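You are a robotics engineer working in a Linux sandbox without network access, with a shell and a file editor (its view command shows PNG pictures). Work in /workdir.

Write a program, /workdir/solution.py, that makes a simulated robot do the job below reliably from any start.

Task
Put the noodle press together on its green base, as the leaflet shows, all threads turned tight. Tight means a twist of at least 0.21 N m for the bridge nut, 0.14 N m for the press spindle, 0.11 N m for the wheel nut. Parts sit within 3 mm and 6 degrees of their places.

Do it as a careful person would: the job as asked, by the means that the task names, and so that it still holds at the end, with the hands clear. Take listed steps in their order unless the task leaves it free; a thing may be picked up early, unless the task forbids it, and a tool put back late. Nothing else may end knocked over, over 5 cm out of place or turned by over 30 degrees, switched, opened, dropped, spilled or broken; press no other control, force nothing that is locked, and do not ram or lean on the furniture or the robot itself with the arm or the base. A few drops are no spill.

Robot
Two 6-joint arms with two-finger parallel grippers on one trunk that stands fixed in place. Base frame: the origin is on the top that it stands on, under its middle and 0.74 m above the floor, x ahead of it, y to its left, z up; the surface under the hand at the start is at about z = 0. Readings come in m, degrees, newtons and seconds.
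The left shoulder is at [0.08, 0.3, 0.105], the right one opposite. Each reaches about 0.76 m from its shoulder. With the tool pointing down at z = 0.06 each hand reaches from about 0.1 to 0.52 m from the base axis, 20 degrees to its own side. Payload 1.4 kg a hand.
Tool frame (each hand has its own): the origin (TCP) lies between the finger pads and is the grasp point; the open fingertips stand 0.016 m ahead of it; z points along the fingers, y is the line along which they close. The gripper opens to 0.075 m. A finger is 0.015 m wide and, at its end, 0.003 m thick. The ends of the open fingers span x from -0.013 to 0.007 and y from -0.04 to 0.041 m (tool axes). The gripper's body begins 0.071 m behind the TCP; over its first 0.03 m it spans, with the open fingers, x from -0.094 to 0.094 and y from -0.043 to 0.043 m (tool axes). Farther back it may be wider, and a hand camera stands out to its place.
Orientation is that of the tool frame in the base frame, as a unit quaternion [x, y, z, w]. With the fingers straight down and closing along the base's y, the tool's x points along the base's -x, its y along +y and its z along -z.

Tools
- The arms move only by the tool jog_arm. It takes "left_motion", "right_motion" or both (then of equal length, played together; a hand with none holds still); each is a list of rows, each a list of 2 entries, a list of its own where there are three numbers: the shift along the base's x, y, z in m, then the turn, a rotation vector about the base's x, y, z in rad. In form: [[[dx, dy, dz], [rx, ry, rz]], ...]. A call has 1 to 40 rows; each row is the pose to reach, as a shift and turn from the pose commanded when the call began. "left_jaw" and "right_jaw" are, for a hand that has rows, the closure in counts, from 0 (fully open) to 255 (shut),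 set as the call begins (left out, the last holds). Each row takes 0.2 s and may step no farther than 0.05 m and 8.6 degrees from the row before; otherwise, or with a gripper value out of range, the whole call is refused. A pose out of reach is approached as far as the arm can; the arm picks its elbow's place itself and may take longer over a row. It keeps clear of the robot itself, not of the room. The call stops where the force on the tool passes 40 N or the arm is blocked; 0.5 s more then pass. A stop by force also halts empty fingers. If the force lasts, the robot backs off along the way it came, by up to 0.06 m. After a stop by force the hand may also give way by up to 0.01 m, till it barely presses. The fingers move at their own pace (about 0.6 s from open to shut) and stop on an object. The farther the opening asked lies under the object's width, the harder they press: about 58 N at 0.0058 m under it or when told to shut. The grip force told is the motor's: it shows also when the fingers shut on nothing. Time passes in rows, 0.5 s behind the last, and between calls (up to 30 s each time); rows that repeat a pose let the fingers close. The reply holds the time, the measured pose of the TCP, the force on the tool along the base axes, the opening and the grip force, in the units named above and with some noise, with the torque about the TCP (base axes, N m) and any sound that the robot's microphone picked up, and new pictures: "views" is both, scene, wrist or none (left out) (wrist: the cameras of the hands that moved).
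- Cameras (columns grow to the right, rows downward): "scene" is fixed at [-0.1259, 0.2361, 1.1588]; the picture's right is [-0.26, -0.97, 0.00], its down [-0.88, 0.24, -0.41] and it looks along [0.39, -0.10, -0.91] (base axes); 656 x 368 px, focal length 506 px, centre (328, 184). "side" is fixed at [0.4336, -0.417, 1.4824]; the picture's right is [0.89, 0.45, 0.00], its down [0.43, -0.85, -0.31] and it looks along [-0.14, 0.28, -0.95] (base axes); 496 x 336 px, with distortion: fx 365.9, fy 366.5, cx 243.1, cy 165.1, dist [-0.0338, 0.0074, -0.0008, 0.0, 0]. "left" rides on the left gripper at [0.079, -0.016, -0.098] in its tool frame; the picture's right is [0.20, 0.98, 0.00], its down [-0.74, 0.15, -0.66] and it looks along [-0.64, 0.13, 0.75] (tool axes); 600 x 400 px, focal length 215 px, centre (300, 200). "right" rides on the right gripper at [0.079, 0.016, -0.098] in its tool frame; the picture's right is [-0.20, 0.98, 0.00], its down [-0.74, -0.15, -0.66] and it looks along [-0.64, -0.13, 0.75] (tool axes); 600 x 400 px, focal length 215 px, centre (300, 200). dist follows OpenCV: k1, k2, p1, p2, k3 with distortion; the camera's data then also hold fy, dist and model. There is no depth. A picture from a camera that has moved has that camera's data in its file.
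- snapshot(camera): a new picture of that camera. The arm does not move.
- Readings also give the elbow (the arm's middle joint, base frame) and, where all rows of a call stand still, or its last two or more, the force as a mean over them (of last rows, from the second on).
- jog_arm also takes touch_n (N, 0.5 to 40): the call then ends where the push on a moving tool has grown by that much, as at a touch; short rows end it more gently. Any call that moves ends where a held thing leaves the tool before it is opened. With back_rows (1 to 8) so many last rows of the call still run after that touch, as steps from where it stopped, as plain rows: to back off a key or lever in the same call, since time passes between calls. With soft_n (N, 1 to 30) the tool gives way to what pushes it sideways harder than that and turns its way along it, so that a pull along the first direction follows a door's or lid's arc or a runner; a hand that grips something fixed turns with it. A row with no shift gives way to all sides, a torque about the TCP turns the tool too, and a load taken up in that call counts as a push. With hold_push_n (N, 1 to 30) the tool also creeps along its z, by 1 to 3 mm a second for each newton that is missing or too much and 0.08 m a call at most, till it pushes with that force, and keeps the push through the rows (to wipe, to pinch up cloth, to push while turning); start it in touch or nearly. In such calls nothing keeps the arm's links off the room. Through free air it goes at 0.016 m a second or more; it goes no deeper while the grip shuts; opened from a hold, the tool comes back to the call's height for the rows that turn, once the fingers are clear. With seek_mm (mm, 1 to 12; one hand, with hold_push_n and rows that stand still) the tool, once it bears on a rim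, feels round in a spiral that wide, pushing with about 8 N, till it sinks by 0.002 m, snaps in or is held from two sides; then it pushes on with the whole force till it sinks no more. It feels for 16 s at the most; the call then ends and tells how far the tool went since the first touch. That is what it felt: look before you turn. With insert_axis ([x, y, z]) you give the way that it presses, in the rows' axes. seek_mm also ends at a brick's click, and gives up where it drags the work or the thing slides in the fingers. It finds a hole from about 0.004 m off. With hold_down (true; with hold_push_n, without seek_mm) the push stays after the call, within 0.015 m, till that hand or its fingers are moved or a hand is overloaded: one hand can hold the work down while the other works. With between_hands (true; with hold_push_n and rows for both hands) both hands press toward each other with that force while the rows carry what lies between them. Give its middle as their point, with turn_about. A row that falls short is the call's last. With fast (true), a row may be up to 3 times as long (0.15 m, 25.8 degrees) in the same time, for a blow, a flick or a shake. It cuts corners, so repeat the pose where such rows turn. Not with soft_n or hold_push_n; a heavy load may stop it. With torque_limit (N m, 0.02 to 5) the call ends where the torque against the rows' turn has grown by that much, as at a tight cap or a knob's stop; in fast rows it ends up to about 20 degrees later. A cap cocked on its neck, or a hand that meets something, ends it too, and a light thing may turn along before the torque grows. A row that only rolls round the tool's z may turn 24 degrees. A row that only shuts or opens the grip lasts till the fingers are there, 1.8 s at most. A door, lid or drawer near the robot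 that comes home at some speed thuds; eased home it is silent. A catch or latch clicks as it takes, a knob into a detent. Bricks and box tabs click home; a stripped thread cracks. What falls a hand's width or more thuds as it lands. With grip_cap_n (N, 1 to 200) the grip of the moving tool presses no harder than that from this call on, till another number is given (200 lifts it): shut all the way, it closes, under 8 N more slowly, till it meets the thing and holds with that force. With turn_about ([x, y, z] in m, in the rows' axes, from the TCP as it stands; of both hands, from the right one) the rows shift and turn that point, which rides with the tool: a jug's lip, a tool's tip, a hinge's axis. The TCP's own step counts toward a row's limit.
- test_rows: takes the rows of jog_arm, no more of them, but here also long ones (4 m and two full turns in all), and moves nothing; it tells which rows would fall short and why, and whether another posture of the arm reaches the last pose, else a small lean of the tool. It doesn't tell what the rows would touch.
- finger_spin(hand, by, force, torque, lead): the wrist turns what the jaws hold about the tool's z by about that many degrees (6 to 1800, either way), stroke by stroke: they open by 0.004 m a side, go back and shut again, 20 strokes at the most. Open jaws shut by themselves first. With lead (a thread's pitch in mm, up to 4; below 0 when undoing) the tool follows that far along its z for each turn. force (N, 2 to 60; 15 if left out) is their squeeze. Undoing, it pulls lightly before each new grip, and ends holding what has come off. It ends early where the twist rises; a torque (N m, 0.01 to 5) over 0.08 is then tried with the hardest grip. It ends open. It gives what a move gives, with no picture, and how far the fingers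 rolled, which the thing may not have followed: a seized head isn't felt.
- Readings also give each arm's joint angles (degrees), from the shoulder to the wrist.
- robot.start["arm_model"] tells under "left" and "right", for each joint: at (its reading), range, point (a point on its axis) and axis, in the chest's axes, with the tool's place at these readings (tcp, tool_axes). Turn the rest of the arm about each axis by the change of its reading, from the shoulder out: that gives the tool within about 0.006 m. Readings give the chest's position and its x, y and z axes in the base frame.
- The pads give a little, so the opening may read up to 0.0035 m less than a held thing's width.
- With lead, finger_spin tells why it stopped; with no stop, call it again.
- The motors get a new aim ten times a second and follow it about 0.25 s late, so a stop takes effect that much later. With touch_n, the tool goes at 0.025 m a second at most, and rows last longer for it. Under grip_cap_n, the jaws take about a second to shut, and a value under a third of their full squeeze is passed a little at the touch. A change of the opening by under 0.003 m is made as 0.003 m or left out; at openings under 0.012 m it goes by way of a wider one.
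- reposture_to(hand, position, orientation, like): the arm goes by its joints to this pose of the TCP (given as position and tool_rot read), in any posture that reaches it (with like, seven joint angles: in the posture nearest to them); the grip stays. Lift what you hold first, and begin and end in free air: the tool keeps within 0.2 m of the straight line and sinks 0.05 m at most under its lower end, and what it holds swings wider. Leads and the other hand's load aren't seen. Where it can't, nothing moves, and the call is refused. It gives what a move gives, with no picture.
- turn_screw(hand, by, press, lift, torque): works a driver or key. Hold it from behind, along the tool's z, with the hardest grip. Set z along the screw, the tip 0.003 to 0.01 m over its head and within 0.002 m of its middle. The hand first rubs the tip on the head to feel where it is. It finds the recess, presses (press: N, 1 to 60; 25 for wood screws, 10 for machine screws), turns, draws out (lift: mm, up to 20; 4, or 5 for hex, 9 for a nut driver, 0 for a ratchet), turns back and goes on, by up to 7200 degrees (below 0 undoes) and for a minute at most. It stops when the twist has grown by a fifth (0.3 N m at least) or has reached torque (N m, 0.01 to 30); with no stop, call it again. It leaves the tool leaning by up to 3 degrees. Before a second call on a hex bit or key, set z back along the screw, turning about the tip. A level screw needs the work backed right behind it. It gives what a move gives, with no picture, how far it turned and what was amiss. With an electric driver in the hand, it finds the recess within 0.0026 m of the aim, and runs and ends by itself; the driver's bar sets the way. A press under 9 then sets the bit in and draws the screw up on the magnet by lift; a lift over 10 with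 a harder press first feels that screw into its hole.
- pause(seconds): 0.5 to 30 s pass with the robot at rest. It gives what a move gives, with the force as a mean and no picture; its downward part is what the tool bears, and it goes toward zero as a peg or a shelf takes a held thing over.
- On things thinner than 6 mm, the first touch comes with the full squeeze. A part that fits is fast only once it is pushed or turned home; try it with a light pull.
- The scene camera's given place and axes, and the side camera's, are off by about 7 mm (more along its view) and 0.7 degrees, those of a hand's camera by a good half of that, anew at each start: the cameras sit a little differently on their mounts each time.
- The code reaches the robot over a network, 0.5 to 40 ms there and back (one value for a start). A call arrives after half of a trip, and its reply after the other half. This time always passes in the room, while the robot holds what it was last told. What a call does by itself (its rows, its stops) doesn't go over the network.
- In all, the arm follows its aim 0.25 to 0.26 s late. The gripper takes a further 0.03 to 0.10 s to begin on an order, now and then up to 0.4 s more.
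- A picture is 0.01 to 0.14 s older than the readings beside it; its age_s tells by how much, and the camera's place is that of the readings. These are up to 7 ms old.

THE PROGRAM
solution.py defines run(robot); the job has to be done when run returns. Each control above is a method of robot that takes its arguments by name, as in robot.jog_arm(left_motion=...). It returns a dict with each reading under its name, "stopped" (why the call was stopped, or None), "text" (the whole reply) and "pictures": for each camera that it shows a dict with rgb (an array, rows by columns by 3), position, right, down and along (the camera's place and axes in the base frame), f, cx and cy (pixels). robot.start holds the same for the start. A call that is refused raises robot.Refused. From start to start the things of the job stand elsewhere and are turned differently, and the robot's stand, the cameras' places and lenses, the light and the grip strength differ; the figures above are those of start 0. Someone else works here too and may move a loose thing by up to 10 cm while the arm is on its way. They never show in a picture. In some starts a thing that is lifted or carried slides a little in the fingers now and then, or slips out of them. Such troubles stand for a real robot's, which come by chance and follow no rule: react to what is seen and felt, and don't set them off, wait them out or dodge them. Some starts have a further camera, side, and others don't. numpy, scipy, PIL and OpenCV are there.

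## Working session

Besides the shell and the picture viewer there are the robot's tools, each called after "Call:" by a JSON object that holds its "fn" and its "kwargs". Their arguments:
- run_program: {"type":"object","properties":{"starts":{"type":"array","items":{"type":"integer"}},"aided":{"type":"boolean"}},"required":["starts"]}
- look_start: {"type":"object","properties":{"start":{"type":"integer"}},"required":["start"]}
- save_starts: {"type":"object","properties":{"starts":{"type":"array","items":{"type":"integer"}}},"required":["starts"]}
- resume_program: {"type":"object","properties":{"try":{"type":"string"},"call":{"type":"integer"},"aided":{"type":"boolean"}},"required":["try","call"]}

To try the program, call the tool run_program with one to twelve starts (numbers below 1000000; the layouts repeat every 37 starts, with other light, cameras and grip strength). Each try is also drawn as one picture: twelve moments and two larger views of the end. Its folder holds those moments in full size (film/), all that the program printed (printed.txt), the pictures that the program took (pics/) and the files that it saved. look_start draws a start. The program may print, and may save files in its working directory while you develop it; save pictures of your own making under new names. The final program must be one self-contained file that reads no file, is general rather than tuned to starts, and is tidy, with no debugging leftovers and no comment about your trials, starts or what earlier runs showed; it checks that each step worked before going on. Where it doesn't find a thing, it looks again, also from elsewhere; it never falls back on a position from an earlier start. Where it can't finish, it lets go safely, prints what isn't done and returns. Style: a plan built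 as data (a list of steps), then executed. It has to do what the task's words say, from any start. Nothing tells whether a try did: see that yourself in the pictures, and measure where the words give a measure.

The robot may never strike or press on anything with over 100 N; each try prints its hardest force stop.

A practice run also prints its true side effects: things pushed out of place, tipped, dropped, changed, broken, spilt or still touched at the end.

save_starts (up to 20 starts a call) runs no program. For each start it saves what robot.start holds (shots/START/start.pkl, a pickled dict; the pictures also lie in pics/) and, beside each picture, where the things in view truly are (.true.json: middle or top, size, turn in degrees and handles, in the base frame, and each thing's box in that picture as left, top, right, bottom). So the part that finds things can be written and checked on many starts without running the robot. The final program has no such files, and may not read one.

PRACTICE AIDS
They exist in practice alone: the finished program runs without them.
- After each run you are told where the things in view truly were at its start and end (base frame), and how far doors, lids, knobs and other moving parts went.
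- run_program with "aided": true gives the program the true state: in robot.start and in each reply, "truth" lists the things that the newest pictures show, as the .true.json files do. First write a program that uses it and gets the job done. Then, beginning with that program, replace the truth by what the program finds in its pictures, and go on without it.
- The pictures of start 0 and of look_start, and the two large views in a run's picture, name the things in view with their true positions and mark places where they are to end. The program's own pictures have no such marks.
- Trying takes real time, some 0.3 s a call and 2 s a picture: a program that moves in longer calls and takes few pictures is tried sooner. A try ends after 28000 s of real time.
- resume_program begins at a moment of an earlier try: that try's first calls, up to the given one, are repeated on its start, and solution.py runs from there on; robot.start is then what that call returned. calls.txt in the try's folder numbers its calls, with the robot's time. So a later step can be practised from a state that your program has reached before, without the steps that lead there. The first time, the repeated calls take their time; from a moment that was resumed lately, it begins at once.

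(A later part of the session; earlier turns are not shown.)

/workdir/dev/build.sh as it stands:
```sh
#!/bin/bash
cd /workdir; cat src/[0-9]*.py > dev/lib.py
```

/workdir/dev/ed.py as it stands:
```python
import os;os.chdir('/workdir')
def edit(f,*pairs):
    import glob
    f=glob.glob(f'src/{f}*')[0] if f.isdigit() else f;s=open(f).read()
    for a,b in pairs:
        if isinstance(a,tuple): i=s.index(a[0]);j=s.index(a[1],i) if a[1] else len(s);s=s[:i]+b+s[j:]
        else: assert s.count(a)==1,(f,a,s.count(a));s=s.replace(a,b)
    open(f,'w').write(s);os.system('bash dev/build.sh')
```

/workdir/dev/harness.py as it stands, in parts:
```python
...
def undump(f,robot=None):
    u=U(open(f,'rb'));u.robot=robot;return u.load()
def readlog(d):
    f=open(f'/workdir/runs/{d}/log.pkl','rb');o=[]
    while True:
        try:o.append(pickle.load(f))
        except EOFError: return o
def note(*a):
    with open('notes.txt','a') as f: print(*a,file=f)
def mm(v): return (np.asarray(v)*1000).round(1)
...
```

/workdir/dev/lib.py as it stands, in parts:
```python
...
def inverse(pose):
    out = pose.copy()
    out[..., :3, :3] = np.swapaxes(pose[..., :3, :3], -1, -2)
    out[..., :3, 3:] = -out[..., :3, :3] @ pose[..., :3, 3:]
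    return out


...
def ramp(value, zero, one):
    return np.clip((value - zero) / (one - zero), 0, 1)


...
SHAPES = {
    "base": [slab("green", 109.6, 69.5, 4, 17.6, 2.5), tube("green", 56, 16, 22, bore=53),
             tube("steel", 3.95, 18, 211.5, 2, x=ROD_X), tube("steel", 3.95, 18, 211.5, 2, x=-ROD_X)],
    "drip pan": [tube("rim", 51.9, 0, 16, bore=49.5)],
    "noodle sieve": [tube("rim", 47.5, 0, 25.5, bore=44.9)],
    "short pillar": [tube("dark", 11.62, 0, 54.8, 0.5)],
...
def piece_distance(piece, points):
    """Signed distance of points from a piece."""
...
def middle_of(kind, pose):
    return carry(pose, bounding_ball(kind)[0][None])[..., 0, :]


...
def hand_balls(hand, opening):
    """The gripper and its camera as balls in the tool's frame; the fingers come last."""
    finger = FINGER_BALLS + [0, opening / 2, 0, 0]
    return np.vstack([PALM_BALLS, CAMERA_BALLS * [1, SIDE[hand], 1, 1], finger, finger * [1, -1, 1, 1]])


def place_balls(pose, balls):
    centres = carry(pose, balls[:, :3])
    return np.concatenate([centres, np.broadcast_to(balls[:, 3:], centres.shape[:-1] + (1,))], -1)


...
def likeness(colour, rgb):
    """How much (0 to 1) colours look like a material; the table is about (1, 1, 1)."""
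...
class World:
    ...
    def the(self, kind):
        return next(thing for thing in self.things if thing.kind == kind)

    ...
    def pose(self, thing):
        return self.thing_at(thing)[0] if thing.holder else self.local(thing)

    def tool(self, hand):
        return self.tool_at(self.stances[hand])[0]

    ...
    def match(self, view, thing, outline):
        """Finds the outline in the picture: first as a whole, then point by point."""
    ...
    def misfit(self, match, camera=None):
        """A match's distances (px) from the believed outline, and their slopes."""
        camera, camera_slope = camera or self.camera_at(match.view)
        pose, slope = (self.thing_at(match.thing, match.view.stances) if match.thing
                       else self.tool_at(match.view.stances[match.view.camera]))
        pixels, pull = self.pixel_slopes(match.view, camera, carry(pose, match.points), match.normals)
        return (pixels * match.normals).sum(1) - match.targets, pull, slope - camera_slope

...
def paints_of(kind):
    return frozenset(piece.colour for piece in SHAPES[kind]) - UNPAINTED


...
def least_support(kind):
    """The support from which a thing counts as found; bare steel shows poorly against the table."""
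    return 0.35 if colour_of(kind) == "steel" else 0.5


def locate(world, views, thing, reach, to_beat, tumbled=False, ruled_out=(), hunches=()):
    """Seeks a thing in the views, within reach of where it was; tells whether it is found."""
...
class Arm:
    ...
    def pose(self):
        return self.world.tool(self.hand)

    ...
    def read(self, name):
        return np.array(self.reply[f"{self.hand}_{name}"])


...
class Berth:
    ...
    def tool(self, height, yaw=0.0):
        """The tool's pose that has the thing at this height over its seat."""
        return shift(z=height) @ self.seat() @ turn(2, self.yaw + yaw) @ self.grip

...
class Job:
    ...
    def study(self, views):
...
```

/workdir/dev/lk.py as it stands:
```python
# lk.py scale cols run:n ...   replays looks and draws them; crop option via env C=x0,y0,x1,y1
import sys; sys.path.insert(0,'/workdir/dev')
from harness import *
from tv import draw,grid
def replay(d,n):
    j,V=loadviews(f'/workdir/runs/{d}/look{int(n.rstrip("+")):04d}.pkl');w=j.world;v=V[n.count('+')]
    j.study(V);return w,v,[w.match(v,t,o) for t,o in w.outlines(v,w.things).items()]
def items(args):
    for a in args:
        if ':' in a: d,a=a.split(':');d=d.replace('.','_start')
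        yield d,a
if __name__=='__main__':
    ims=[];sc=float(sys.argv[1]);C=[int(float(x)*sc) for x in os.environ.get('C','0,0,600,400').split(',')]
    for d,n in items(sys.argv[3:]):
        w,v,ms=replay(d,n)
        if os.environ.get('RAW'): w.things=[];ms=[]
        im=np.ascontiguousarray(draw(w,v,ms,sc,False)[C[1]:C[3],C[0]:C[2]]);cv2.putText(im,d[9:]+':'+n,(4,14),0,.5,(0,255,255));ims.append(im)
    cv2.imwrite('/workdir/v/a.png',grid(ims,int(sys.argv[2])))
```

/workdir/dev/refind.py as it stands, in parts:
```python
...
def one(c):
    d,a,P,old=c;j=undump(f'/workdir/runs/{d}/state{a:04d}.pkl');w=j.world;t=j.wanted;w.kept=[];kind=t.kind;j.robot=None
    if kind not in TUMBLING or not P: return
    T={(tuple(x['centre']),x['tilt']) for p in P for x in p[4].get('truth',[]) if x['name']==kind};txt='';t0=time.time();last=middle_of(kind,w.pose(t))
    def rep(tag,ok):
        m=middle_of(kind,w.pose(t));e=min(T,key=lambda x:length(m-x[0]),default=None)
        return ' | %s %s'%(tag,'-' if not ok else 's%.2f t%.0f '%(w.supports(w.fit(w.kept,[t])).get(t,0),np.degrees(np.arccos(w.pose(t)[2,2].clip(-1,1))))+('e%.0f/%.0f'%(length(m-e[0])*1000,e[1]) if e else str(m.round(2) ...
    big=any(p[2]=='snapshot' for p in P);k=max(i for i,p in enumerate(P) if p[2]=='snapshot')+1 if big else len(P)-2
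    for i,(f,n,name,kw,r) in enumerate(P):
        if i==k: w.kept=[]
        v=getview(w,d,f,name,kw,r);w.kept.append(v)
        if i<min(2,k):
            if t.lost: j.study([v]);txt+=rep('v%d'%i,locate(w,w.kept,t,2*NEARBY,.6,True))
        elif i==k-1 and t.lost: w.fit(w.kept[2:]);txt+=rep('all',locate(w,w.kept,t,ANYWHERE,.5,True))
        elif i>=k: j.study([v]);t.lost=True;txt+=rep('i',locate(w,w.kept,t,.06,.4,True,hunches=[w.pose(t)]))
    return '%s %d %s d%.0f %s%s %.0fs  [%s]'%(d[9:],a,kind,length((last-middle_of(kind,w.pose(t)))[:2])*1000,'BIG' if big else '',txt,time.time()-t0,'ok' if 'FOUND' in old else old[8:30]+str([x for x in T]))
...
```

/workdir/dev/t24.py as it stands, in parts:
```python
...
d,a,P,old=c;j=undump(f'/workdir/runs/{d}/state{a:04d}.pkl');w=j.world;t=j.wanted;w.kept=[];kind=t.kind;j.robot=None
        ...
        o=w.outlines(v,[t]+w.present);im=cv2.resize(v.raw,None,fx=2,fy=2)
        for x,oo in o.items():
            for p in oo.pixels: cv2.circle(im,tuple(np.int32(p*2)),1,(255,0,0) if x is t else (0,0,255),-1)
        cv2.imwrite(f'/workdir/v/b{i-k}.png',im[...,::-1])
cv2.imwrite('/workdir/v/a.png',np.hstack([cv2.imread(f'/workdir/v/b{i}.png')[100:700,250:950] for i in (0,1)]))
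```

```bash
cd /workdir; cat src/60_plan.py
```

```text
# ---------------------------------------------------------------- choosing hand and grip

Hold = namedtuple("Hold", "pose width opening merit pinched")
Transfer = namedtuple("Transfer", "hand hold spin goal towed", defaults=[False])


def holds(width, opening, low, tilts, radius=0.0, azimuths=(0,), merit=0.0, flat=False):
    """Ways to hold a thing (mm, degrees), with the best tilt first.

    The fingertips reach down to low.  They close on the thing's axis, or on a wall at that radius.
    """
    found = []
    for (rank, tilt), azimuth, side in product(enumerate(tilts), azimuths, (1, -1) if radius else (1,)):
        tool = turn(1, np.pi - tilt * DEG) @ shift(z=-6 * MM)
        depth = -carry(tool, FINGER[2:5] * MM)[:, 2].min()
        middle = turn(2, azimuth * DEG) @ shift(0, side * radius * MM, low * MM + depth)
        pinched = carry(middle, np.array([(0, 0, 1), (0, 0, -1), (1, 0, 0), (-1, 0, 0)][:4 if flat or radius else 2]) * 8 * MM)
        found.append(Hold(middle @ tool, width * MM, opening * MM, merit - 0.08 * rank, pinched))
    return found


def hooks(x, y, z, tilts, azimuths, rolls):
    """Ways to put the lowest point of the shut fingertips on a point of a thing (mm, degrees)."""
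    return [Hold(shift(x * MM, y * MM, z * MM) @ turn(2, azimuth * DEG) @ turn(1, np.pi - tilt * DEG) @ turn(2, roll * DEG)
                 @ shift(-7 * MM * np.cos(roll * DEG), 0, -13.5 * MM), 0.0, 0.0, 0.0, None)
            for tilt, azimuth, roll in product(tilts, azimuths, rolls)]


def slanted(straight, height, slants):
    """Holds that lean toward one finger's side, about a point of the thing's axis (mm, degrees)."""
    return [hold._replace(pose=shift(z=height * MM) @ turn(0, slant * DEG) @ shift(z=-height * MM) @ hold.pose)
            for hold, slant in product(straight, slants)]


@lru_cache(None)
def flank_holds(kind, tilts=(48, -42, 58, -56, 138, -132, 124, -120, 90, -90), play=12):
    """Ways to hold a round thing across its axis that keep the fingertips off the table however it rests."""
    width, top, found = HOLDS[kind][0].width, height_of(kind), []
    half = np.array([width / 2, 0, top / 2])
    for tilt, share in product(tilts, (0.5, 0.25, 0.75)[:3 if top > 0.04 else 1]):
        tool = shift(z=share * top) @ turn(1, np.pi - tilt * DEG) @ shift(z=-6 * MM)
        ahead = np.sign(tool[:3, 2].round(3))
        too_far = ((carry(tool, FINGER[2:5] * MM) - half * UP) * ahead).max(0) - half + 3.5 * MM
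        found.append(Hold(shift(*-ahead * too_far.clip(0)) @ tool, width, min(width + play * MM, FULL_OPENING),
                          -abs(share - 0.5), (share * top + np.array([[8], [-8]]) * MM) * UP))
    return found


def fallen_holds(kind):
    """Ways to hold a round thing that has fallen over: across its axis or, if it is short, from end to end."""
    top = height_of(kind)
    middle = shift(z=top / 2) @ turn(0, np.array([90, -90]) * DEG) @ shift(z=-max(6 * MM, 0.018 - HOLDS[kind][0].width / 2))
    pinched = np.array([(1, 0, 0), (-1, 0, 0), (0, 1, 0), (0, -1, 0)]) * 8 * MM + top / 2 * UP
    return flank_holds(kind) + [Hold(pose, top, top + 0.012, -0.3, pinched) for pose in middle if top + 0.012 < FULL_OPENING]


def lying_tows(kind):
    """Ways to grip a slender lying thing at a slant, from far off."""
    if height_of(kind) < 1.5 * HOLDS[kind][0].width:
        return []
    return [tow for hold in flank_holds(kind, (55, -55, 48, -48, 125, -125, 132, -132), 36)[::3]
            for tow in slanted([hold], height_of(kind) / 2 / MM, (25, -25, 42, -42))]


HOLDS = {
    "drip pan": holds(2.4, 18, 6, (15, 0, 30, -15, 45), radius=50.4),
    "noodle sieve": holds(2.6, 18, 15, (15, 0, 30, -15, 45), radius=46),
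    "short pillar": holds(23, 40, 34, (61, 58, 64, 40, 20, 0, -20)),
    "tall pillar": holds(23, 40, 48, (45, 55, 35, 65, 20, 0, -20)),
    "barrel yoke": holds(67, 75, 2.5, (30, 40, 20, 0, -20), azimuths=(42, -42, 0)),
    "noodle die": holds(54.6, 68, 6.5, (15, 30, 0, 45, -20)),
    "dough barrel": holds(53, 72, 28, (30, 45, 15, 0, 55, -20)),
    "wooden plunger": holds(40, 58, 63, (35, 45, 25, 60, 10, -10)),
    "thrust pad": holds(19.4, 34, 9.5, (30, 40, 20, 50, 0, -20)),
    "press bridge": holds(30, 48, 3, (30, 40, 20, 0, -20), flat=True)
    + holds(26, 44, 16, (30, 40, 50, 20, 0), azimuths=(30, 60, 90, -30, -60), merit=-0.4),
    "bridge nut": holds(28, 44, 4, (42, 35, 46, 25, 0, -20)),
    "press spindle": holds(26, 42, 31, (65, 55, 75, 45, 90, 35, 105, -60, -45, -75, -90, 120, 132)),
    "hand wheel": holds(9.5, 22, 2.5, (35, 42, 25, 0, -20), radius=40.7),
    "wheel nut": holds(24, 40, 3, (42, 35, 46, 25, 0, -20)),
}
# Ways to drag a thing that is out of reach of the holds: by a hole, by the rim, or gripped at a slant.
TOWS = {
    "barrel yoke": hooks(-ROD_X, 0, 7, (40, 44), range(-90, 91, 15), [0]),
    "press bridge": hooks(-ROD_X, 0, 11, (40, 44), range(-90, 91, 15), [0]),
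    "hand wheel": hooks(-21, -12, 7, (46, 52, 58), (10, 20, 30, 40, 50), (90, -90)),
    "bridge nut": slanted(holds(28, 42, 9, (-20, 0, -32)), 12, (16, -16)),
    "wheel nut": slanted(holds(24, 38, 8, (-20, 0, -32)), 10, (16, -16)),
}
FOLDS = {"barrel yoke": 2, "press bridge": 2, "hand wheel": 6}
PARK = np.array([50, -25, 92, 70, 0, 0]) * DEG


def mirrored(hand, q):
    """A posture given for the left arm, for either arm."""
    return q * [SIDE[hand], 1, 1, 1, SIDE[hand], SIDE[hand]]


def hover(kind):
    """How far over its grip a hand is clear of a thing's top."""
    return max(0.05, 0.8 * height_of(kind))


def lift_for(world, thing):
    """How far a thing must go straight up to be free, also of a rod that it sits on."""
    pose = inverse(world.pose(world.the("base"))) @ world.pose(thing)
    rods = carry(inverse(pose), np.array([(x * MM, 0, pose[2, 3] + 0.005) for x in (ROD_X, -ROD_X)]))
    on_rod = piece_distance(SHAPES[thing.kind][0], rods).min() < 0.006
    return max(hover(thing.kind), on_rod * (0.225 - pose[2, 3]))


def symmetries(kind, steps=36):
    count = FOLDS.get(kind, steps)
    return turn(2, np.arange(count) * 2 * np.pi / count)


def column_ease(space, tools, rise):
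    """How easily the tool takes each pose and moves straight up from it."""
    heights = np.linspace(0, rise, int(rise / 0.04) + 2)
    ease = np.where(np.abs(tools[..., 2, 1]) < 0.15, 1.0, 0.0)
    for height in np.roll(heights, 1):
        ease[ease > 0] = np.minimum(ease[ease > 0], space.ease(shift(z=height) @ tools[ease > 0]))
    return ease


def comfort(space, tools, rise):
    """Like column_ease, with a liking for much room and a straight wrist."""
    ease = column_ease(space, tools, rise)
    q = space.joints(shift(z=0.02) @ tools[ease > 0])
    balls = place_balls(shift(*-arm_root(space.hand)[:2]) @ tools[ease > 0], HAND_HULL)
    from_foot = (piece_distance(SHAPES["foot plate"][0], balls) - balls[..., 3]).min(-1)
    ease[ease > 0] += 0.7 + ramp(from_foot, -0.05, 0.04) + 10 * space.room(q) - 0.25 * q[:, 4] ** 2 - 0.05 * q[:, 5] ** 2
    return np.where(ease > 0, ease, -np.inf)


class Chooser:
    """Works out who takes a thing how, and whether it must be set down on the way."""

    def __init__(self, world, thing, spent=()):
        kind, upright = thing.kind, world.pose(thing)[2, 2] > 0.7
        self.world, self.thing, self.spent, self.fallen = world, thing, spent, kind in TUMBLING and not upright
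        self.options = list(product(SIDE, fallen_holds(kind) if self.fallen else HOLDS[kind]))
        self.tows = TOWS.get(kind, []) if upright else lying_tows(kind)
        self.space = lru_cache(None)(lambda hand, opening: Space(world, hand, opening, None, [thing], mirrored(OTHER[hand], PARK)))
        self.spots, self.merits = self.free_spots(self.fallen or kind in LYING)
        self.leaving = lru_cache(None)(lambda i: self.rate_leaving(self.options[i], self.spots))
        self.taking = lru_cache(None)(lambda i: self.rate_spots(self.options[i], self.spots))

    def rate(self, option, poses, rise, spins=None):
        """The comfort of a hand and hold, for poses of the thing and each of its symmetries."""
        hand, hold = option
        tools = poses[..., None, :, :] @ (symmetries(self.thing.kind) if spins is None else spins) @ hold.pose
        return comfort(self.space(hand, hold.opening), tools, rise) + hold.merit / 2

    def free_spots(self, lying):
        """Poses on the table with room round them, where the thing hasn't been yet; and how good each is."""
        kind, now = self.thing.kind, self.world.pose(self.thing)
        yaws = np.arange(0, 360 / FOLDS.get(kind, 1), 30) if kind in FOLDS or lying else [0]
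        x, y, yaw = np.array(list(product(np.arange(0.14, 0.56, 0.04), np.arange(-0.56, 0.57, 0.04), yaws))).T
        spots = shift(x, y) @ turn(2, yaw * DEG) @ attitudes(kind)[int(lying)]
        room = self.room_at(spots)
        free = (room > 0.014) & (np.abs((inverse(self.world.pose(self.world.the("base"))) @ spots)[:, :2, 3]) < [0.55, 0.33]).all(1)
        for place in self.spent:
            free &= np.hypot(x - place[0], y - place[1]) > 0.03
        return spots[free], 30 * np.minimum(room[free] - 0.03, 0) - length((spots[free] - now)[:, :2, 3])

    def raised(self, option, spots):
        """Where to let go over spots of one attitude: a hand that leans far can't bring a squat thing all the way down."""
        tools = spots.reshape(-1, 1, 4, 4)[:1] @ symmetries(None) @ option[1].pose
        balls = place_balls(tools, np.vstack([PALM_BALLS, CAMERA_BALLS]))
        lowest = (balls[..., 2] - balls[..., 3]).min(-1).max(initial=-np.inf)
        squat = self.thing.kind in TUMBLING and height_of(self.thing.kind) < 0.025
        return shift(z=np.clip(0.008 - lowest, 0, 0.018 if squat else 0.003)) @ spots

    def rate_spots(self, option, spots):
        return self.rate(option, spots, hover(self.thing.kind), symmetries(self.thing.kind, 12)).max(1)

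    def rate_leaving(self, option, spots):
        """How well a hand and hold suit leaving the thing at each spot."""
        raised = self.raised(option, spots)
        return self.rate_spots(option, raised) - 60 * (raised - spots)[:, 2, 3]

    def room_at(self, poses):
        """How far the thing would be from all others at each pose."""
        points, obstacles = carry(poses, body_balls(self.thing.kind)[::2, :3]), self.space("left", 0.0).obstacles
        return np.min([piece_distance(piece._replace(bore=0), carry(into, points)).min(-1)
                       for pieces, into in obstacles for piece in pieces], 0)

    def choose(self, goal, rise, turning, allowed):
        """The next transfer: to the goal (then its own goal is None), or to a spot on the table."""
        now, spins = self.world.pose(self.thing), symmetries(self.thing.kind)
        takes = np.array([self.rate(option, now, lift_for(self.world, self.thing)) for option in self.options])
        put, ends = self.rate_standing() if self.fallen else (self.rate_goal(goal, rise, turning), [None] * len(takes))
        while takes.max() > 0 and put.max() > 0:
            take = takes.max(1)
            best = (take + put).argmax()
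            weakest = min(take[best], put[best])
            relay = weakest < min(1.5, take.max() - 0.3, put.max() - 0.3) and self.relay(take, put, weakest + 0.3)
            if weakest < 0 and not relay:
                break
            best, spot = relay or (best, ends[best])
            (hand, hold), spin = self.options[best], takes[best].argmax()
            if allowed(hand, now @ spins[spin] @ hold.pose):
                return Transfer(hand, hold, spins[spin], spot)
            takes[best, spin] = -np.inf
        if put.max() < 0:
            raise Trouble("neither hand can reach its place")
        return self.tow(now, spins, allowed) or self.roll(now, allowed)

    def easiest(self, tows, now, spins, allowed):
        """The hand, hold and spin with which the thing is best dragged, if there are any."""
        backed, options = shift(z=np.array([[0], [-hover(self.thing.kind)]])), list(product(SIDE, tows))
        eases = [self.space(hand, hold.opening).ease(now @ spins @ hold.pose @ backed).min(0) for hand, hold in options]
        for ease, ((hand, hold), spin) in sorted(zip(np.ravel(eases), product(options, spins)), key=lambda pair: -pair[0]):
            if ease > 0 and allowed(hand, now @ spin @ hold.pose):
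                return hand, hold, spin
        return None, None, None

    def roll(self, now, allowed):
        """A transfer that strokes over the thing's top, so that it rolls or slides toward more room or better reach."""
        kind, middle = self.thing.kind, middle_of(self.thing.kind, now)
        half = carry(now, body_balls(kind)[:, :3])[:, 2].max() - middle[2]
        lying = abs(now[2, 2]) < 0.7
        ways = unit(np.cross(UP, now[:3, 2])) * [[1], [-1]] if lying else symmetries(None, 12)[:, :3, 0]
        awkward = np.min([np.abs(length((middle + 0.025 * ways - arm_root(hand))[:, :2]) - 0.33) for hand in SIDE], 0)
        way = ways[np.argmax(np.minimum(self.room_at(shift(*0.025 * ways.T) @ now), 0.025) - 0.5 * awkward * (awkward > 0.15))]
        top = inverse(now) @ shift(*middle + half * (UP - 0.4 * way))
        strokes = [hold._replace(pose=top @ hold.pose) for hold in hooks(0, 0, 0, (10, 30, 50), range(0, 360, 20), (0, 90, -90))]
        hand, hold, spin = self.easiest(strokes, now, symmetries(None, 1), allowed)
        if not hand:
            raise Trouble("neither hand can take it")
        return Transfer(hand, hold, spin, shift(*way * (0.02 + half)) @ now, True)

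    def tow(self, now, spins, allowed):
        """A transfer that drags the thing toward where an arm works best, as far as the way is clear."""
        hand, hold, spin = self.easiest(self.tows, now, spins, allowed)
        if not hand:
            return None
        inward, aside = (working_pose(hand) - now)[:3, 3], np.arange(-60, 61, 15)[:, None] * DEG
        heading, way = np.arctan2(inward[1], inward[0]) + aside, np.arange(0, 0.125, 0.01)
        poses = shift(way * np.cos(heading), way * np.sin(heading)) @ now
        clear = ((self.room_at(poses) > min(self.room_at(now) - MM, 0.016))
                 & (self.space(hand, hold.opening).ease(poses @ spin @ hold.pose) > 0))
        gain = np.cumprod(clear, 1) * way * np.cos(aside)
        return Transfer(hand, hold, spin, poses.reshape(-1, 4, 4)[gain.argmax()], True)

    def rate_goal(self, goal, rise, turning):
        """How well each option suits a goal, at which the thing may have to be turned."""
        rates = np.array([self.rate(option, goal, rise, symmetries(None) if turning else None) for option in self.options])
        strokes = (rates > 0).sum(1) * 10
        return rates.max(1) + (np.where(strokes >= 70, (strokes - 110) / 60, -np.inf) if turning else 0)

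    def rate_standing(self):
        """How well each option suits standing the thing up on the table, and at which spot."""
        spots, merit = self.free_spots(False)
        merit -= 1.5 * length(spots[:, :2, 3] - [0.3, 0])
        spots, merit = spots[np.argsort(-merit)[:50]], -np.sort(-merit)[:50]
        rates = np.array([self.rate_leaving(option, spots) + merit for option in self.options])
        ends = [self.raised(option, spot) for option, spot in zip(self.options, spots[rates.argmax(1)])]
        return np.where(rates.max(1) > -np.inf, rates.max(1).clip(0.1), -np.inf), ends

    def relay(self, take, put, to_beat):
        """The option and spot for a change of grip, if its weakest part beats that rate."""
        first, second = self.by_spots(take, self.leaving), self.by_spots(put, self.taking)
        weakest = np.minimum(first.max(0), second.max(0))
        total = np.where(weakest > to_beat, first.max(0) + second.max(0) + weakest + self.merits, -np.inf)
        if total.max(initial=-np.inf) == -np.inf:
            return None
        best = first[:, total.argmax()].argmax()
        return best, self.raised(self.options[best], self.spots[total.argmax()])

    def by_spots(self, rates, at_spots):
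        """For the best options of each hand, how good a transfer is that has its other end at each spot."""
        table = np.full((len(rates), len(self.spots)), -np.inf)
        for hand in SIDE:
            for i in [i for i in np.argsort(-rates) if rates[i] > 0 and self.options[i][0] == hand][:4]:
                table[i] = 0.8 * np.minimum(at_spots(i), rates[i]) + 0.1 * (at_spots(i) + rates[i])
        return table

    def spot_for(self, hand, hold):
        """A spot at which to set the thing down as it is held now; near the middle, either hand can take it again."""
        held = hand, hold._replace(pose=inverse(self.world.local(self.thing)))
        for lying in [True] if self.thing.kind in LYING else [False, True]:
            spots, merit = self.free_spots(lying)
            merit += self.rate_leaving(held, spots) - 2 * length(spots[:, :2, 3] - [0.3, 0])
            if merit.max(initial=-np.inf) > -np.inf:
                return self.raised(held, spots[merit.argmax()])
        raise Trouble("there is no spot to set it down at")


@lru_cache(None)
def stock_postures():
    low, high = np.array([[-100, -60, 35, -30, -72, -110], [130, 50, 150, 82, 72, 110]]) * DEG
    return np.random.default_rng(0).uniform(low, high, (30000, 6))


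def viewpoint(world, space, point, distance, elevation, across=None):
    """A posture from which a hand's camera sees the point well, if possible across a direction."""
    q = mirrored(space.hand, stock_postures())
    cameras = tool_pose(space.hand, q + space.error[:6]) @ world.mount(space.hand)
    seen, back = carry(inverse(cameras), point[None])[:, 0], cameras[:, :3, 3] - point
    merit = -10 * np.abs(length(back) - distance) - 2.5 * np.abs(np.arcsin(unit(back)[:, 2]) - elevation)
    merit -= 0.6 * joint_travel(q - world.stances[space.hand].q)
    if across is not None:
        merit += 2.5 * np.abs(np.cross(unit(back * [1, 1, 0]), unit(across * [1, 1, 0]))[:, 2])
    framed = (np.abs(seen[:, 0]) < 0.85 * seen[:, 2]) & (np.abs(seen[:, 1] + 0.5 * seen[:, 2]) < 0.2 * seen[:, 2])
    ranked = np.flatnonzero(framed)[np.argsort(-merit[framed])]
    ranked = ranked[space.room(q[ranked]) > 0.03][:60]
    if not len(ranked):
        raise Trouble("there is no place to look from")
    targets = point + np.array(list(product((-0.012, 0.012), (-0.012, 0.012), (0, 0.02))))
    for i in ranked:
        eye = cameras[i, :3, 3]
        hidden = balls_hide(space.robot, eye, targets + 0.06 * unit(back[i]))
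        for pieces, into in space.obstacles:
            local = carry(into, np.vstack([eye, targets + 0.04 * unit(back[i])]))
            hidden |= np.any([piece_entry(piece, local[0], local[1:]) < 1 for piece in pieces], 0)
        merit[i] -= 4 * hidden.mean()
    return q[ranked[merit[ranked].argmax()]]
```

```bash
cd /workdir/dev; export OMP_NUM_THREADS=1; (timeout 550 python refind.py 028.10 028.11 028.12 > /tmp/rf_before.txt 2>&1); cut -c1-170 /tmp/rf_before.txt
```

```text
10 46 wheel nut d4  | v0 s1.00 t0 [ 0.28 -0.31  0.01] | i s0.88 t0 [ 0.28 -0.31  0.01] | i s0.92 t0 [ 0.28 -0.31  0.01] 2s  [ok]
10 65 wheel nut d72  | v0 s0.92 t90 [ 0.35 -0.28  0.01] | i s0.81 t90 [ 0.35 -0.28  0.01] | i s0.89 t90 [ 0.35 -0.28  0.01] 3s  [ok]
10 88 wheel nut d26  | v0 s0.75 t90 [ 0.35 -0.29  0.01] | i s0.82 t90 [ 0.35 -0.29  0.01] | i s0.87 t90 [ 0.35 -0.29  0.01] 3s  [ok]
10 192 thrust pad d280 BIG | v0 - | v1 - | all s1.00 t0 e1/0 | i s0.77 t0 e1/0 | i s0.88 t0 e1/0 15s  [ok]
10 276 tall pillar d68 BIG | v0 - | v1 - | all s0.81 t0 e1/0 | i s0.73 t0 e1/0 | i s0.71 t0 e1/0 14s  [ok]
10 363 dough barrel d87  | v0 s0.82 t90 e3/88 | i s0.85 t90 e3/88 | i s0.74 t90 e2/88 4s  [ok]
10 471 wooden plunger d77  | v0 s0.83 t90 e0/90 | i s0.71 t90 e0/90 | i s0.72 t90 e1/90 2s  [ok]
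10 490 wooden plunger d28  | v0 s0.86 t90 e1/90 | i s0.58 t90 e1/90 | i s0.68 t90 e1/90 2s  [ok]
10 592 bridge nut d68  | v0 s0.64 t0 [ 0.45 -0.33  0.01] | i s0.69 t0 [ 0.45 -0.33  0.01] | i s0.74 t0 [ 0.45 -0.33  0.01] 3s  [ok]
10 609 bridge nut d13  | v0 s0.68 t0 [ 0.46 -0.32  0.01] | i s0.69 t0 [ 0.46 -0.32  0.01] | i s0.71 t0 [ 0.46 -0.32  0.01] 3s  [ok]
10 626 bridge nut d0 BIG | v0 - | v1 - | all - 15s  [it is nowhere to be se[((0.442, -0.384, 0.014), 88), ((0.367, -0.364, 0.01), 0)]]
10 667 bridge nut d0 BIG | v0 - | v1 - | all - 13s  [it is nowhere to be se[((0.442, -0.384, 0.014), 88), ((0.367, -0.364, 0.01), 0)]]
10 707 bridge nut d0 BIG | v0 - | v1 - | all - 14s  [it is nowhere to be se[((0.442, -0.384, 0.014), 88), ((0.367, -0.364, 0.01), 0)]]
10 762 short pillar d82 BIG | v0 - | v1 - | all s0.76 t90 e1/90 | i - | i - 13s  [what was found is some[((0.23, -0.54, 0.028), 0), ((0.443, -0.038, 0.011), 90)]]
10 807 short pillar d0 BIG | v0 - | v1 - | all s0.71 t90 e1/90 12s  [it is nowhere to be se[((0.23, -0.54, 0.028), 0), ((0.443, -0.038, 0.011), 90)]]
10 848 short pillar d0 BIG | v0 - | v1 - | all s0.73 t90 e1/90 | i - | i - 13s  [what was found is some[((0.23, -0.54, 0.028), 0), ((0.443, -0.038, 0.011), 90)]]
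10 895 short pillar d0 BIG | v0 - | v1 - | all s0.72 t90 e1/90 12s  [it is nowhere to be se[((0.23, -0.54, 0.028), 0), ((0.443, -0.038, 0.011), 90)]]
10 936 short pillar d0 BIG | v0 - | v1 - | all s0.71 t90 e1/90 | i - | i - 13s  [what was found is some[((0.23, -0.54, 0.028), 0), ((0.443, -0.038, 0.011), 90)]]
11 50 short pillar d24  | v0 s0.89 t90 e2/90 | i s1.00 t90 e2/90 | i s0.89 t90 e2/90 2s  [ok]
11 67 short pillar d10  | v0 s1.00 t90 e2/90 | i s1.00 t90 e2/90 | i s0.86 t90 e2/90 2s  [ok]
11 160 wheel nut d36  | v0 s0.99 t0 [ 0.51 -0.08  0.01] | i s0.65 t90 [ 0.51 -0.08  0.01] | i s0.79 t90 [ 0.51 -0.08  0.01] 3s  [ok]
11 184 wheel nut d10  | v0 s1.00 t90 [ 0.51 -0.06  0.01] | i s0.99 t90 [ 0.51 -0.06  0.01] | i s0.99 t90 [ 0.51 -0.06  0.01] 3s  [ok]
11 335 thrust pad d62  | v0 s0.90 t0 [ 0.54 -0.14  0.01] | i s0.77 t0 [ 0.54 -0.14  0.01] | i s0.85 t0 [ 0.54 -0.14  0.01] 3s  [ok]
11 378 tall pillar d47  | v0 s0.96 t0 [ 0.4  -0.24  0.05] | i s1.00 t0 [ 0.4  -0.24  0.05] | i s1.00 t0 [ 0.4  -0.24  0.05] 2s  [ok]
11 421 dough barrel d0  | v0 - | i - | i - 2s  [ok]
11 442 dough barrel d30  | v0 s0.67 t90 [ 0.3  -0.16  0.03] | i s0.80 t90 [ 0.3  -0.16  0.03] | i s0.63 t90 [ 0.29 -0.16  0.03] 4s  [ok]
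11 519 wooden plunger d51  | v0 - | v1 s0.97 t90 [ 0.21 -0.47  0.02] | i s0.76 t90 [ 0.21 -0.47  0.02] | i s0.86 t90 [ 0.21 -0.47  0.02] 4s  [ok]
11 541 wooden plunger d33  | v0 s0.81 t90 [ 0.2  -0.47  0.02] | i s0.76 t90 [ 0.2  -0.47  0.02] | i s0.81 t90 [ 0.2  -0.47  0.02] 2s  [ok]
11 643 bridge nut d59  | v0 s0.89 t90 [ 0.31 -0.24  0.01] | i s0.90 t90 [ 0.31 -0.24  0.01] | i s0.87 t90 [ 0.31 -0.24  0.01] 2s  [ok]
12 51 bridge nut d49  | v0 s0.92 t0 e1/0 | i s0.84 t0 e1/0 | i s0.90 t0 e1/0 3s  [ok]
12 93 short pillar d100  | v0 s0.81 t90 e1/90 | i s0.94 t90 e1/90 | i s0.96 t90 e1/90 3s  [ok]
12 116 short pillar d6  | v0 s0.96 t90 e1/90 | i s0.96 t90 e1/90 | i s0.95 t90 e1/90 2s  [ok]
12 220 wheel nut d39  | v0 s1.00 t0 [ 0.43 -0.13  0.01] | i s0.85 t0 [ 0.43 -0.13  0.01] | i s0.83 t0 [ 0.43 -0.13  0.01] 3s  [ok]
12 270 thrust pad d111  | v0 s0.97 t0 e1/180 | i s0.98 t0 e1/180 | i s0.97 t0 e1/180 2s  [ok]
12 317 tall pillar d41  | v0 s0.81 t90 e2/90 | i s0.76 t90 e2/90 | i s0.79 t90 e1/90 3s  [ok]
12 335 tall pillar d8  | v0 - | v1 s0.67 t90 e2/90 | i s0.76 t90 e1/90 | i s0.64 t90 e1/90 4s  [ok]
12 438 dough barrel d29  | v0 s0.81 t0 e1/0 | i s0.71 t0 e1/0 | i s0.74 t0 e1/0 4s  [ok]
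12 488 wooden plunger d151 BIG | v0 - | v1 - | all s0.86 t90 e2/90 | i s0.86 t90 e2/90 | i s0.86 t90 e2/90 14s  [ok]
```

```bash
cd /workdir/dev; export OMP_NUM_THREADS=1; python - <<'E'
from ed import edit
edit('30',('''                like = likeness(colour, rgb[rows])
                score[rows] *= (0.55 + 0.45 * np.maximum(like[:, 3:-9], like[:, 1:-11])) * (1 - 0.8 * like[:, 11:-1])
''','''                like, bright = likeness(colour, rgb[rows]), rgb[rows].max(-1)
                inside, outside = np.maximum(like[:, 3:-9], like[:, 1:-11]), like[:, 11:-1]
                if colour == "dark":
                    # A shadow is dark too, but less so.
                    outside = outside * ramp(bright[:, 11:-1] / (bright[:, 1:-11] + 0.02), 1.7, 1.2)
                    score[rows] = contrast[rows] / (contrast[rows] + 0.13 * bright[:, 11:-1].clip(0.4, 0.77))
                score[rows] *= (0.55 + 0.45 * inside) * (1 - 0.8 * outside)
'''))
edit('70',('''                world.fit(world.kept[2:])
''','''                self.study(world.kept[2:])
'''),('''            elif support < 0.3 and not thing.fitted and thing.kind != "base" and (paints_of(thing.kind) or thing is self.wanted):
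                thing.lost = True
                changed |= locate(world, views, thing, NEARBY, least_support(thing.kind) + 0.1)
                thing.lost = False
''','''            elif support < 0.3 and not thing.fitted and thing.kind != "base":
                if paints_of(thing.kind) or thing is self.wanted or len(views) > 2:
                    thing.lost = True
                    changed |= locate(world, views, thing, NEARBY, least_support(thing.kind) + 0.1)
                    thing.lost = False
'''))
E
sed -i 's/w.fit(w.kept\[2:\]);txt/print({x.kind:round(float(y),2) for x,y in j.study(w.kept[2:]).items() if y<.55});txt/' refind.py
(timeout 550 python refind.py 028.10 > /tmp/rf_after.txt 2>&1); cut -c1-170 /tmp/rf_after.txt; grep "^6[01-3][0-9]" ../runs/028_start10/notes.txt | cut -c1-150
```

```text
10 46 wheel nut d4  | v0 s1.00 t0 [ 0.28 -0.31  0.01] | i s0.96 t0 [ 0.28 -0.31  0.01] | i s0.98 t0 [ 0.28 -0.31  0.01] 2s  [ok]
10 65 wheel nut d72  | v0 s0.99 t90 [ 0.35 -0.28  0.01] | i s0.83 t90 [ 0.35 -0.28  0.01] | i s0.91 t90 [ 0.35 -0.28  0.01] 3s  [ok]
10 88 wheel nut d26  | v0 s0.99 t90 [ 0.35 -0.29  0.01] | i s0.85 t90 [ 0.35 -0.29  0.01] | i s0.91 t90 [ 0.35 -0.29  0.01] 3s  [ok]
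10 192 thrust pad d281 BIG | v0 - | v1 - | all s1.00 t0 e2/0 | i s0.77 t0 e1/0 | i s0.88 t0 e2/0 17s  [ok]
10 276 tall pillar d68 BIG | v0 - | v1 s0.68 t0 e1/0 | i s0.80 t0 e1/0 | i s0.79 t0 e1/0 4s  [ok]
10 363 dough barrel d87  | v0 s0.82 t90 e3/88 | i s0.85 t90 e3/88 | i s0.74 t90 e2/88 4s  [ok]
10 471 wooden plunger d77  | v0 s0.83 t90 e0/90 | i s0.71 t90 e0/90 | i s0.72 t90 e1/90 3s  [ok]
10 490 wooden plunger d28  | v0 s0.86 t90 e1/90 | i s0.57 t90 e1/90 | i s0.68 t90 e1/90 3s  [ok]
10 592 bridge nut d68  | v0 s0.64 t0 [ 0.45 -0.33  0.01] | i s0.69 t0 [ 0.45 -0.33  0.01] | i s0.74 t0 [ 0.45 -0.33  0.01] 3s  [ok]
10 609 bridge nut d13  | v0 s0.68 t0 [ 0.46 -0.32  0.01] | i s0.69 t0 [ 0.46 -0.32  0.01] | i s0.71 t0 [ 0.46 -0.32  0.01] 3s  [ok]
10 626 bridge nut d101 BIG | v0 - | v1 - | all s0.89 t90 e1/88 19s  [it is nowhere to be se[((0.442, -0.384, 0.014), 88), ((0.367, -0.364, 0.01), 0)]]
10 667 bridge nut d100 BIG | v0 - | v1 - | all s0.90 t90 e1/88 19s  [it is nowhere to be se[((0.442, -0.384, 0.014), 88), ((0.367, -0.364, 0.01), 0)]]
10 707 bridge nut d100 BIG | v0 - | v1 - | all s0.90 t90 e1/88 19s  [it is nowhere to be se[((0.442, -0.384, 0.014), 88), ((0.367, -0.364, 0.01), 0)]]
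10 762 short pillar d83 BIG | v0 s0.85 t90 e1/90 | i s0.46 t90 e1/90 | i - 3s  [what was found is some[((0.23, -0.54, 0.028), 0), ((0.443, -0.038, 0.011), 90)]]
10 807 short pillar d0 BIG | v0 s0.80 t90 e1/90 1s  [it is nowhere to be se[((0.23, -0.54, 0.028), 0), ((0.443, -0.038, 0.011), 90)]]
10 848 short pillar d1 BIG | v0 s0.83 t90 e1/90 | i s0.39 t90 e2/90 | i - 2s  [what was found is some[((0.23, -0.54, 0.028), 0), ((0.443, -0.038, 0.011), 90)]]
10 895 short pillar d0 BIG | v0 s0.81 t90 e1/90 1s  [it is nowhere to be se[((0.23, -0.54, 0.028), 0), ((0.443, -0.038, 0.011), 90)]]
10 936 short pillar d1 BIG | v0 s0.82 t90 e1/90 | i s0.46 t90 e1/90 | i - 3s  [what was found is some[((0.23, -0.54, 0.028), 0), ((0.443, -0.038, 0.011), 90)]]
{}
{}
601 look r sup 0.62 base -1.00 [-0.1  0.  -0.   0.  -0.  -0. ] 
603 look r sup 0.58 base -1.00 [-0.2  0.1  0.  -0.  -0.  -0. ] 
609 FIND
609 STATE find t=1116
611 look r sup -1.00 base 0.72 [0. 0. 0. 0. 0. 0.] 
614 look r sup 0.62 base -1.00 [ 0.  -0.2 -0.   0.  -0.  -1.5] 
616 look r sup 0.76 base -1.00 [ 0.2  0.3  0.  -0.  -0.   1. ] 
616 FOUND [ 0.462 -0.32   0.01 ] [ 0.  0. -1.] []
616 choose right -132 [ 0.26 -0.37]
619 look r sup -1.00 base 0.78 [ 0.9  2.   0.   0.  -0.  -0. ] 
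621 look r sup -1.00 base 0.49 [-0. -0. -0. -0.  0.  0.] 
625 look r sup 0.91 base 0.81 [ 0.3 -0.1  0.8  0.3 -0.3  0. ] 
625 STATE picked 26.0 t=1148
626 !! heard: thud | stopped in row 17 (right hand): the held thing left the tool; the commanded pose is now the measured one
626 FIND
626 STATE find t=1152
628 look r sup -1.00 base 0.83 [-0. -0. -0. -0. -0. -0.] 
632 look l sup -1.00 base 0.85 [-0. -0.  0.  0.  0.  0.] 
```

```bash
cd /workdir/dev; export OMP_NUM_THREADS=1; python - <<'E'
s=open('t24.py').read()
s=s.replace("        for x,oo in o.items():\n            for p in oo.pixels: cv2.circle(im,tuple(np.int32(p*2)),1,(255,0,0) if x is t else (0,0,255),-1)\n",
"        m=w.match(v,t,o[t]);e=w.misfit(m)[0];print(m.weights.round(1),e.round(1));im=np.uint8((im*2.0).clip(0,255))\n        for p,ww,ee in zip(o[t].pixels,m.weights,e): cv2.circle(im,tuple(np.int32(p*2)),1,(255,0,0) if ww<.2 else (0,0,255) if abs(ee)>1 else (0,255,0),-1)\n")
s=s.replace("[100:700,250:950]","[0:350,250:650]")
open('t24.py','w').write(s)
E
python t24.py | cut -c1-300; python -c "
import cv2;cv2.imwrite('/workdir/v/a.png',cv2.resize(cv2.imread('/workdir/v/a.png'),None,fx=1.6,fy=1.6))"
```

```text
True [[ 0.999  0.     0.041  0.441]
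 [ 0.041 -0.    -0.999 -0.01 ]
 [-0.     1.    -0.     0.012]
 [ 0.     0.     0.     1.   ]]
862 804 before False [ 0.442  -0.0374  0.0116]
{'base': np.float64(0.76), 'short pillar': np.float64(0.48), 'tall pillar': np.float64(0.94), 'dough barrel': np.float64(0.7), 'bridge nut': np.float64(0.99), 'press spindle': np.float64(0.01)} False [ 0.4419 -0.0376  0.0116] True
[('short pillar', array([ 0.442, -0.038,  0.012]))]
[('short pillar', [0.443, -0.038, 0.011]), ('press spindle', [0.493, -0.019, 0.013])]
[1.  1.  1.  1.  1.  1.  1.  0.6 0.  0.  0.  0.  1.  1.  0.  0.  1.  1.  0.  0.  0.3 0.7 0.9 1.  1.  1.  1.  0.8 0.9 1.  0.8 0.9 0.9 0.9 1.  0.9 0.9 0.9 1.  0.9 0.  0.  0.2 0.4 0.3 0.1 0.  0.  0.
 0.  0.  0.  0.  0.  0.7 1.  1.  1.  1. ] [-0.6 -0.2  0.1  0.2  0.4  0.6  0.4 -0.   0.8  0.5  0.2  0.4 -2.7 -0.1  1.2  0.6  0.6  0.8  0.7  0.9 -1.5 -1.1 -1.  -0.1  0.5  0.2  0.  -1.1 -1.1 -1.4 -1.5 -1.5 -2.2 -2.2 -2.3 -2.2 -2.2 -2.7 -2.4
 -0.4  0.2  0.1 -0.  -0.1 -0.1 -0.1  0.1  0.1  0.1  0.1  0.1  0.1  0.1  0.1 -0.1 -0.4 -0.6 -0.8 -0.9]
865 807 before False [ 0.4419 -0.0376  0.0116]
{'base': np.float64(0.72), 'press bridge': np.float64(0.55), 'barrel yoke': np.float64(0.72), 'short pillar': np.float64(0.38), 'wheel nut': np.float64(0.97), 'hand wheel': np.float64(0.56), 'tall pillar': np.float64(1.0), 'noodle sieve': np.float64(0.29), 'drip pan': np.float64(0.57)} False [ 0.442
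[('short pillar', array([ 0.442, -0.038,  0.012]))]
[('short pillar', [0.443, -0.038, 0.011]), ('press spindle', [0.493, -0.019, 0.013])]
[0.  0.  0.  0.9 0.  0.  0.  0.  0.  0.  0.  1.  1.  1.  1.  1.  1.  1.  1.  0.  0.  0.  0.  1.  1.  1.  1.  1.  1.  1.  1.  1.  1.  1.  0.6 0.  0.4 0.  0.  0.3 0.4 0.  0.  0.  0.  0.  0.  0.  0.
 0.  0.  0.  0.  0.  0.  1.  1.  1.  1.  0.9 0.6 0.3 0.  0.  0.  0.7 0.  0. ] [-0.9 -0.1 -1.  -1.9  0.5  0.  -0.4 -0.1 -0.7  0.3  0.   0.   0.3  0.1 -0.4 -0.8 -0.9 -1.2 -1.4 -1.2  1.8 -2.  -2.1 -0.3 -0.3 -0.3 -0.2 -0.3 -0.1 -0.   0.   0.2  0.  -0.2 -0.5  0.7 -1.7 -0.3  0.6
 -1.4 -1.  -0.7 -0.7 -0.7 -0.5 -0.7 -0.7 -0.5  0.  -0.1 -0.1  0.1  0.  -0.1 -0.3 -0.2 -0.4 -0.4 -0.2 -0.   0.5  0.8  1.   0.6  0.8  1.4  0.2 -0.4]
```

View /workdir/v/a.png

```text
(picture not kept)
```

```bash
cd /workdir/dev; export OMP_NUM_THREADS=1; python - <<'E'
from ed import edit
edit('70',('0.06, 0.4, True, hunches','0.06, 0.3, True, hunches'))
E
cat > t25.py <<'E'
from harness import *
d='028_start10';L=readlog(d);j=undump(f'/workdir/runs/{d}/state0609.pkl');w=j.world;b=w.the('wooden block');print(w.pose(b).round(3),SHAPES['wooden block'])
for n,name,k,r in L:
    if 609<n<628 and 'time' in r:
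        w.note(r);T=w.tool('right');B=place_balls(inverse(w.pose(b))@T,hand_balls('right',r['right_gripper_width']));g=piece_distance(SHAPES['wooden block'][0],B)-B[:,3]
        print(n,len(k.get('right_motion',[])),T[:3,3].round(3),mm(g.min()),mm(hand_balls('right',r['right_gripper_width'])[g.argmin()]),r['right_force'],mm(middle_of(b.kind,inverse(T)@w.pose(b))),r['right_gripper_width'])
E
python t25.py; python lk.py 0.8 3 028.10:616 619 621 625 628 632
```

```text
[[ 1.     0.    -0.003  0.461]
 [-0.     1.     0.001 -0.37 ]
 [ 0.003 -0.001  1.    -0.   ]
 [ 0.     0.     0.     1.   ]] [Piece(colour='wood', x=0.0, half=None, radius=0.0277, low=0.0, high=0.036000000000000004, bevel=0.0005, bore=0.0)]
610 11 [ 0.429 -0.345  0.233] 183.4 [ 4.  2. 11.  4.] [2.0, 0.9, 1.2] [ 23.  109.4 188.3] 0.0
611 1 [ 0.429 -0.344  0.233] 183.8 [ 4.  2. 11.  4.] [0.6, -0.3, 0.2] [ 23.3 109.4 188.8] 0.0
612 19 [ 0.412 -0.357  0.123] 75.8 [ 4.  2. 11.  4.] [-2.2, 0.8, 0.2] [-26.5  31.7 109. ] 0.0
613 6 [ 0.421 -0.38   0.117] 68.1 [ 4.  2. 11.  4.] [-0.5, 0.2, 0.3] [ -2.1  32.  102.2] 0.0
614 1 [ 0.421 -0.38   0.117] 68.1 [ 4.  2. 11.  4.] [-0.4, 0.0, -0.8] [ -2.1  32.  102.2] 0.0
615 21 [ 0.473 -0.397  0.087] 35.6 [ 4. -2. 11.  4.] [-0.7, 1.3, 0.0] [40.1  8.9 63.3] 0.0
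616 1 [ 0.473 -0.397  0.087] 35.6 [ 4. -2. 11.  4.] [-1.2, 1.4, -0.4] [40.1  8.9 63.3] 0.0
617 1 [ 0.473 -0.397  0.087] 35.4 [  4. -22.  11.   4.] [-1.1, -0.1, 0.0] [40.1  8.9 63.1] 0.04
618 16 [ 0.465 -0.324  0.071] 33.8 [ 4. 22. 11.  4.] [0.1, 0.7, 0.2] [70.8  0.8  2. ] 0.04
619 1 [ 0.465 -0.324  0.071] 33.8 [ 4. 22. 11.  4.] [-1.4, 0.4, -0.1] [70.8  0.7  2.1] 0.04
620 5 [ 0.462 -0.322  0.033] 7.7 [  4.  -23.  -16.    4.5] [-0.9, -0.3, 0.6] [ 43.6  -3.3 -25. ] 0.04
621 1 [ 0.462 -0.322  0.033] 7.7 [  4.  -23.  -16.    4.5] [0.5, 0.7, 0.1] [ 43.6  -3.3 -25. ] 0.04
622 4 [ 0.463 -0.321  0.018] 0.4 [ -0.3 -27.7 -38.    9. ] [0.1, -1.4, -0.3] [ 33.2  -3.1 -36.1] 0.04
623 1 [ 0.463 -0.32   0.018] -1.3 [  1. -19. -27.   7.] [0.1, -1.1, 0.9] [ 33.8  -2.7 -36.9] 0.026
624 6 [ 0.461 -0.319  0.06 ] 25.7 [  4.  -15.5  -2.5   4.2] [0.2, -0.5, -0.9] [ 65.   -5.1 -10. ] 0.026
625 1 [ 0.461 -0.319  0.06 ] 25.6 [  4.  -15.5  -2.5   4.2] [0.2, 0.5, -0.7] [65.  -5.  -9.9] 0.026
626 31 [ 0.349 -0.42   0.2  ] 175.9 [ 4. -2. 11.  4.] [-0.3, -0.3, 1.3] [-48.6 -23.2 213.4] 0.0
627 19 [ 0.25  -0.301  0.173] 221.9 [ 4. -2. 11.  4.] [0.9, -0.3, 0.8] [ 83.9 -53.8 251.8] 0.0
```

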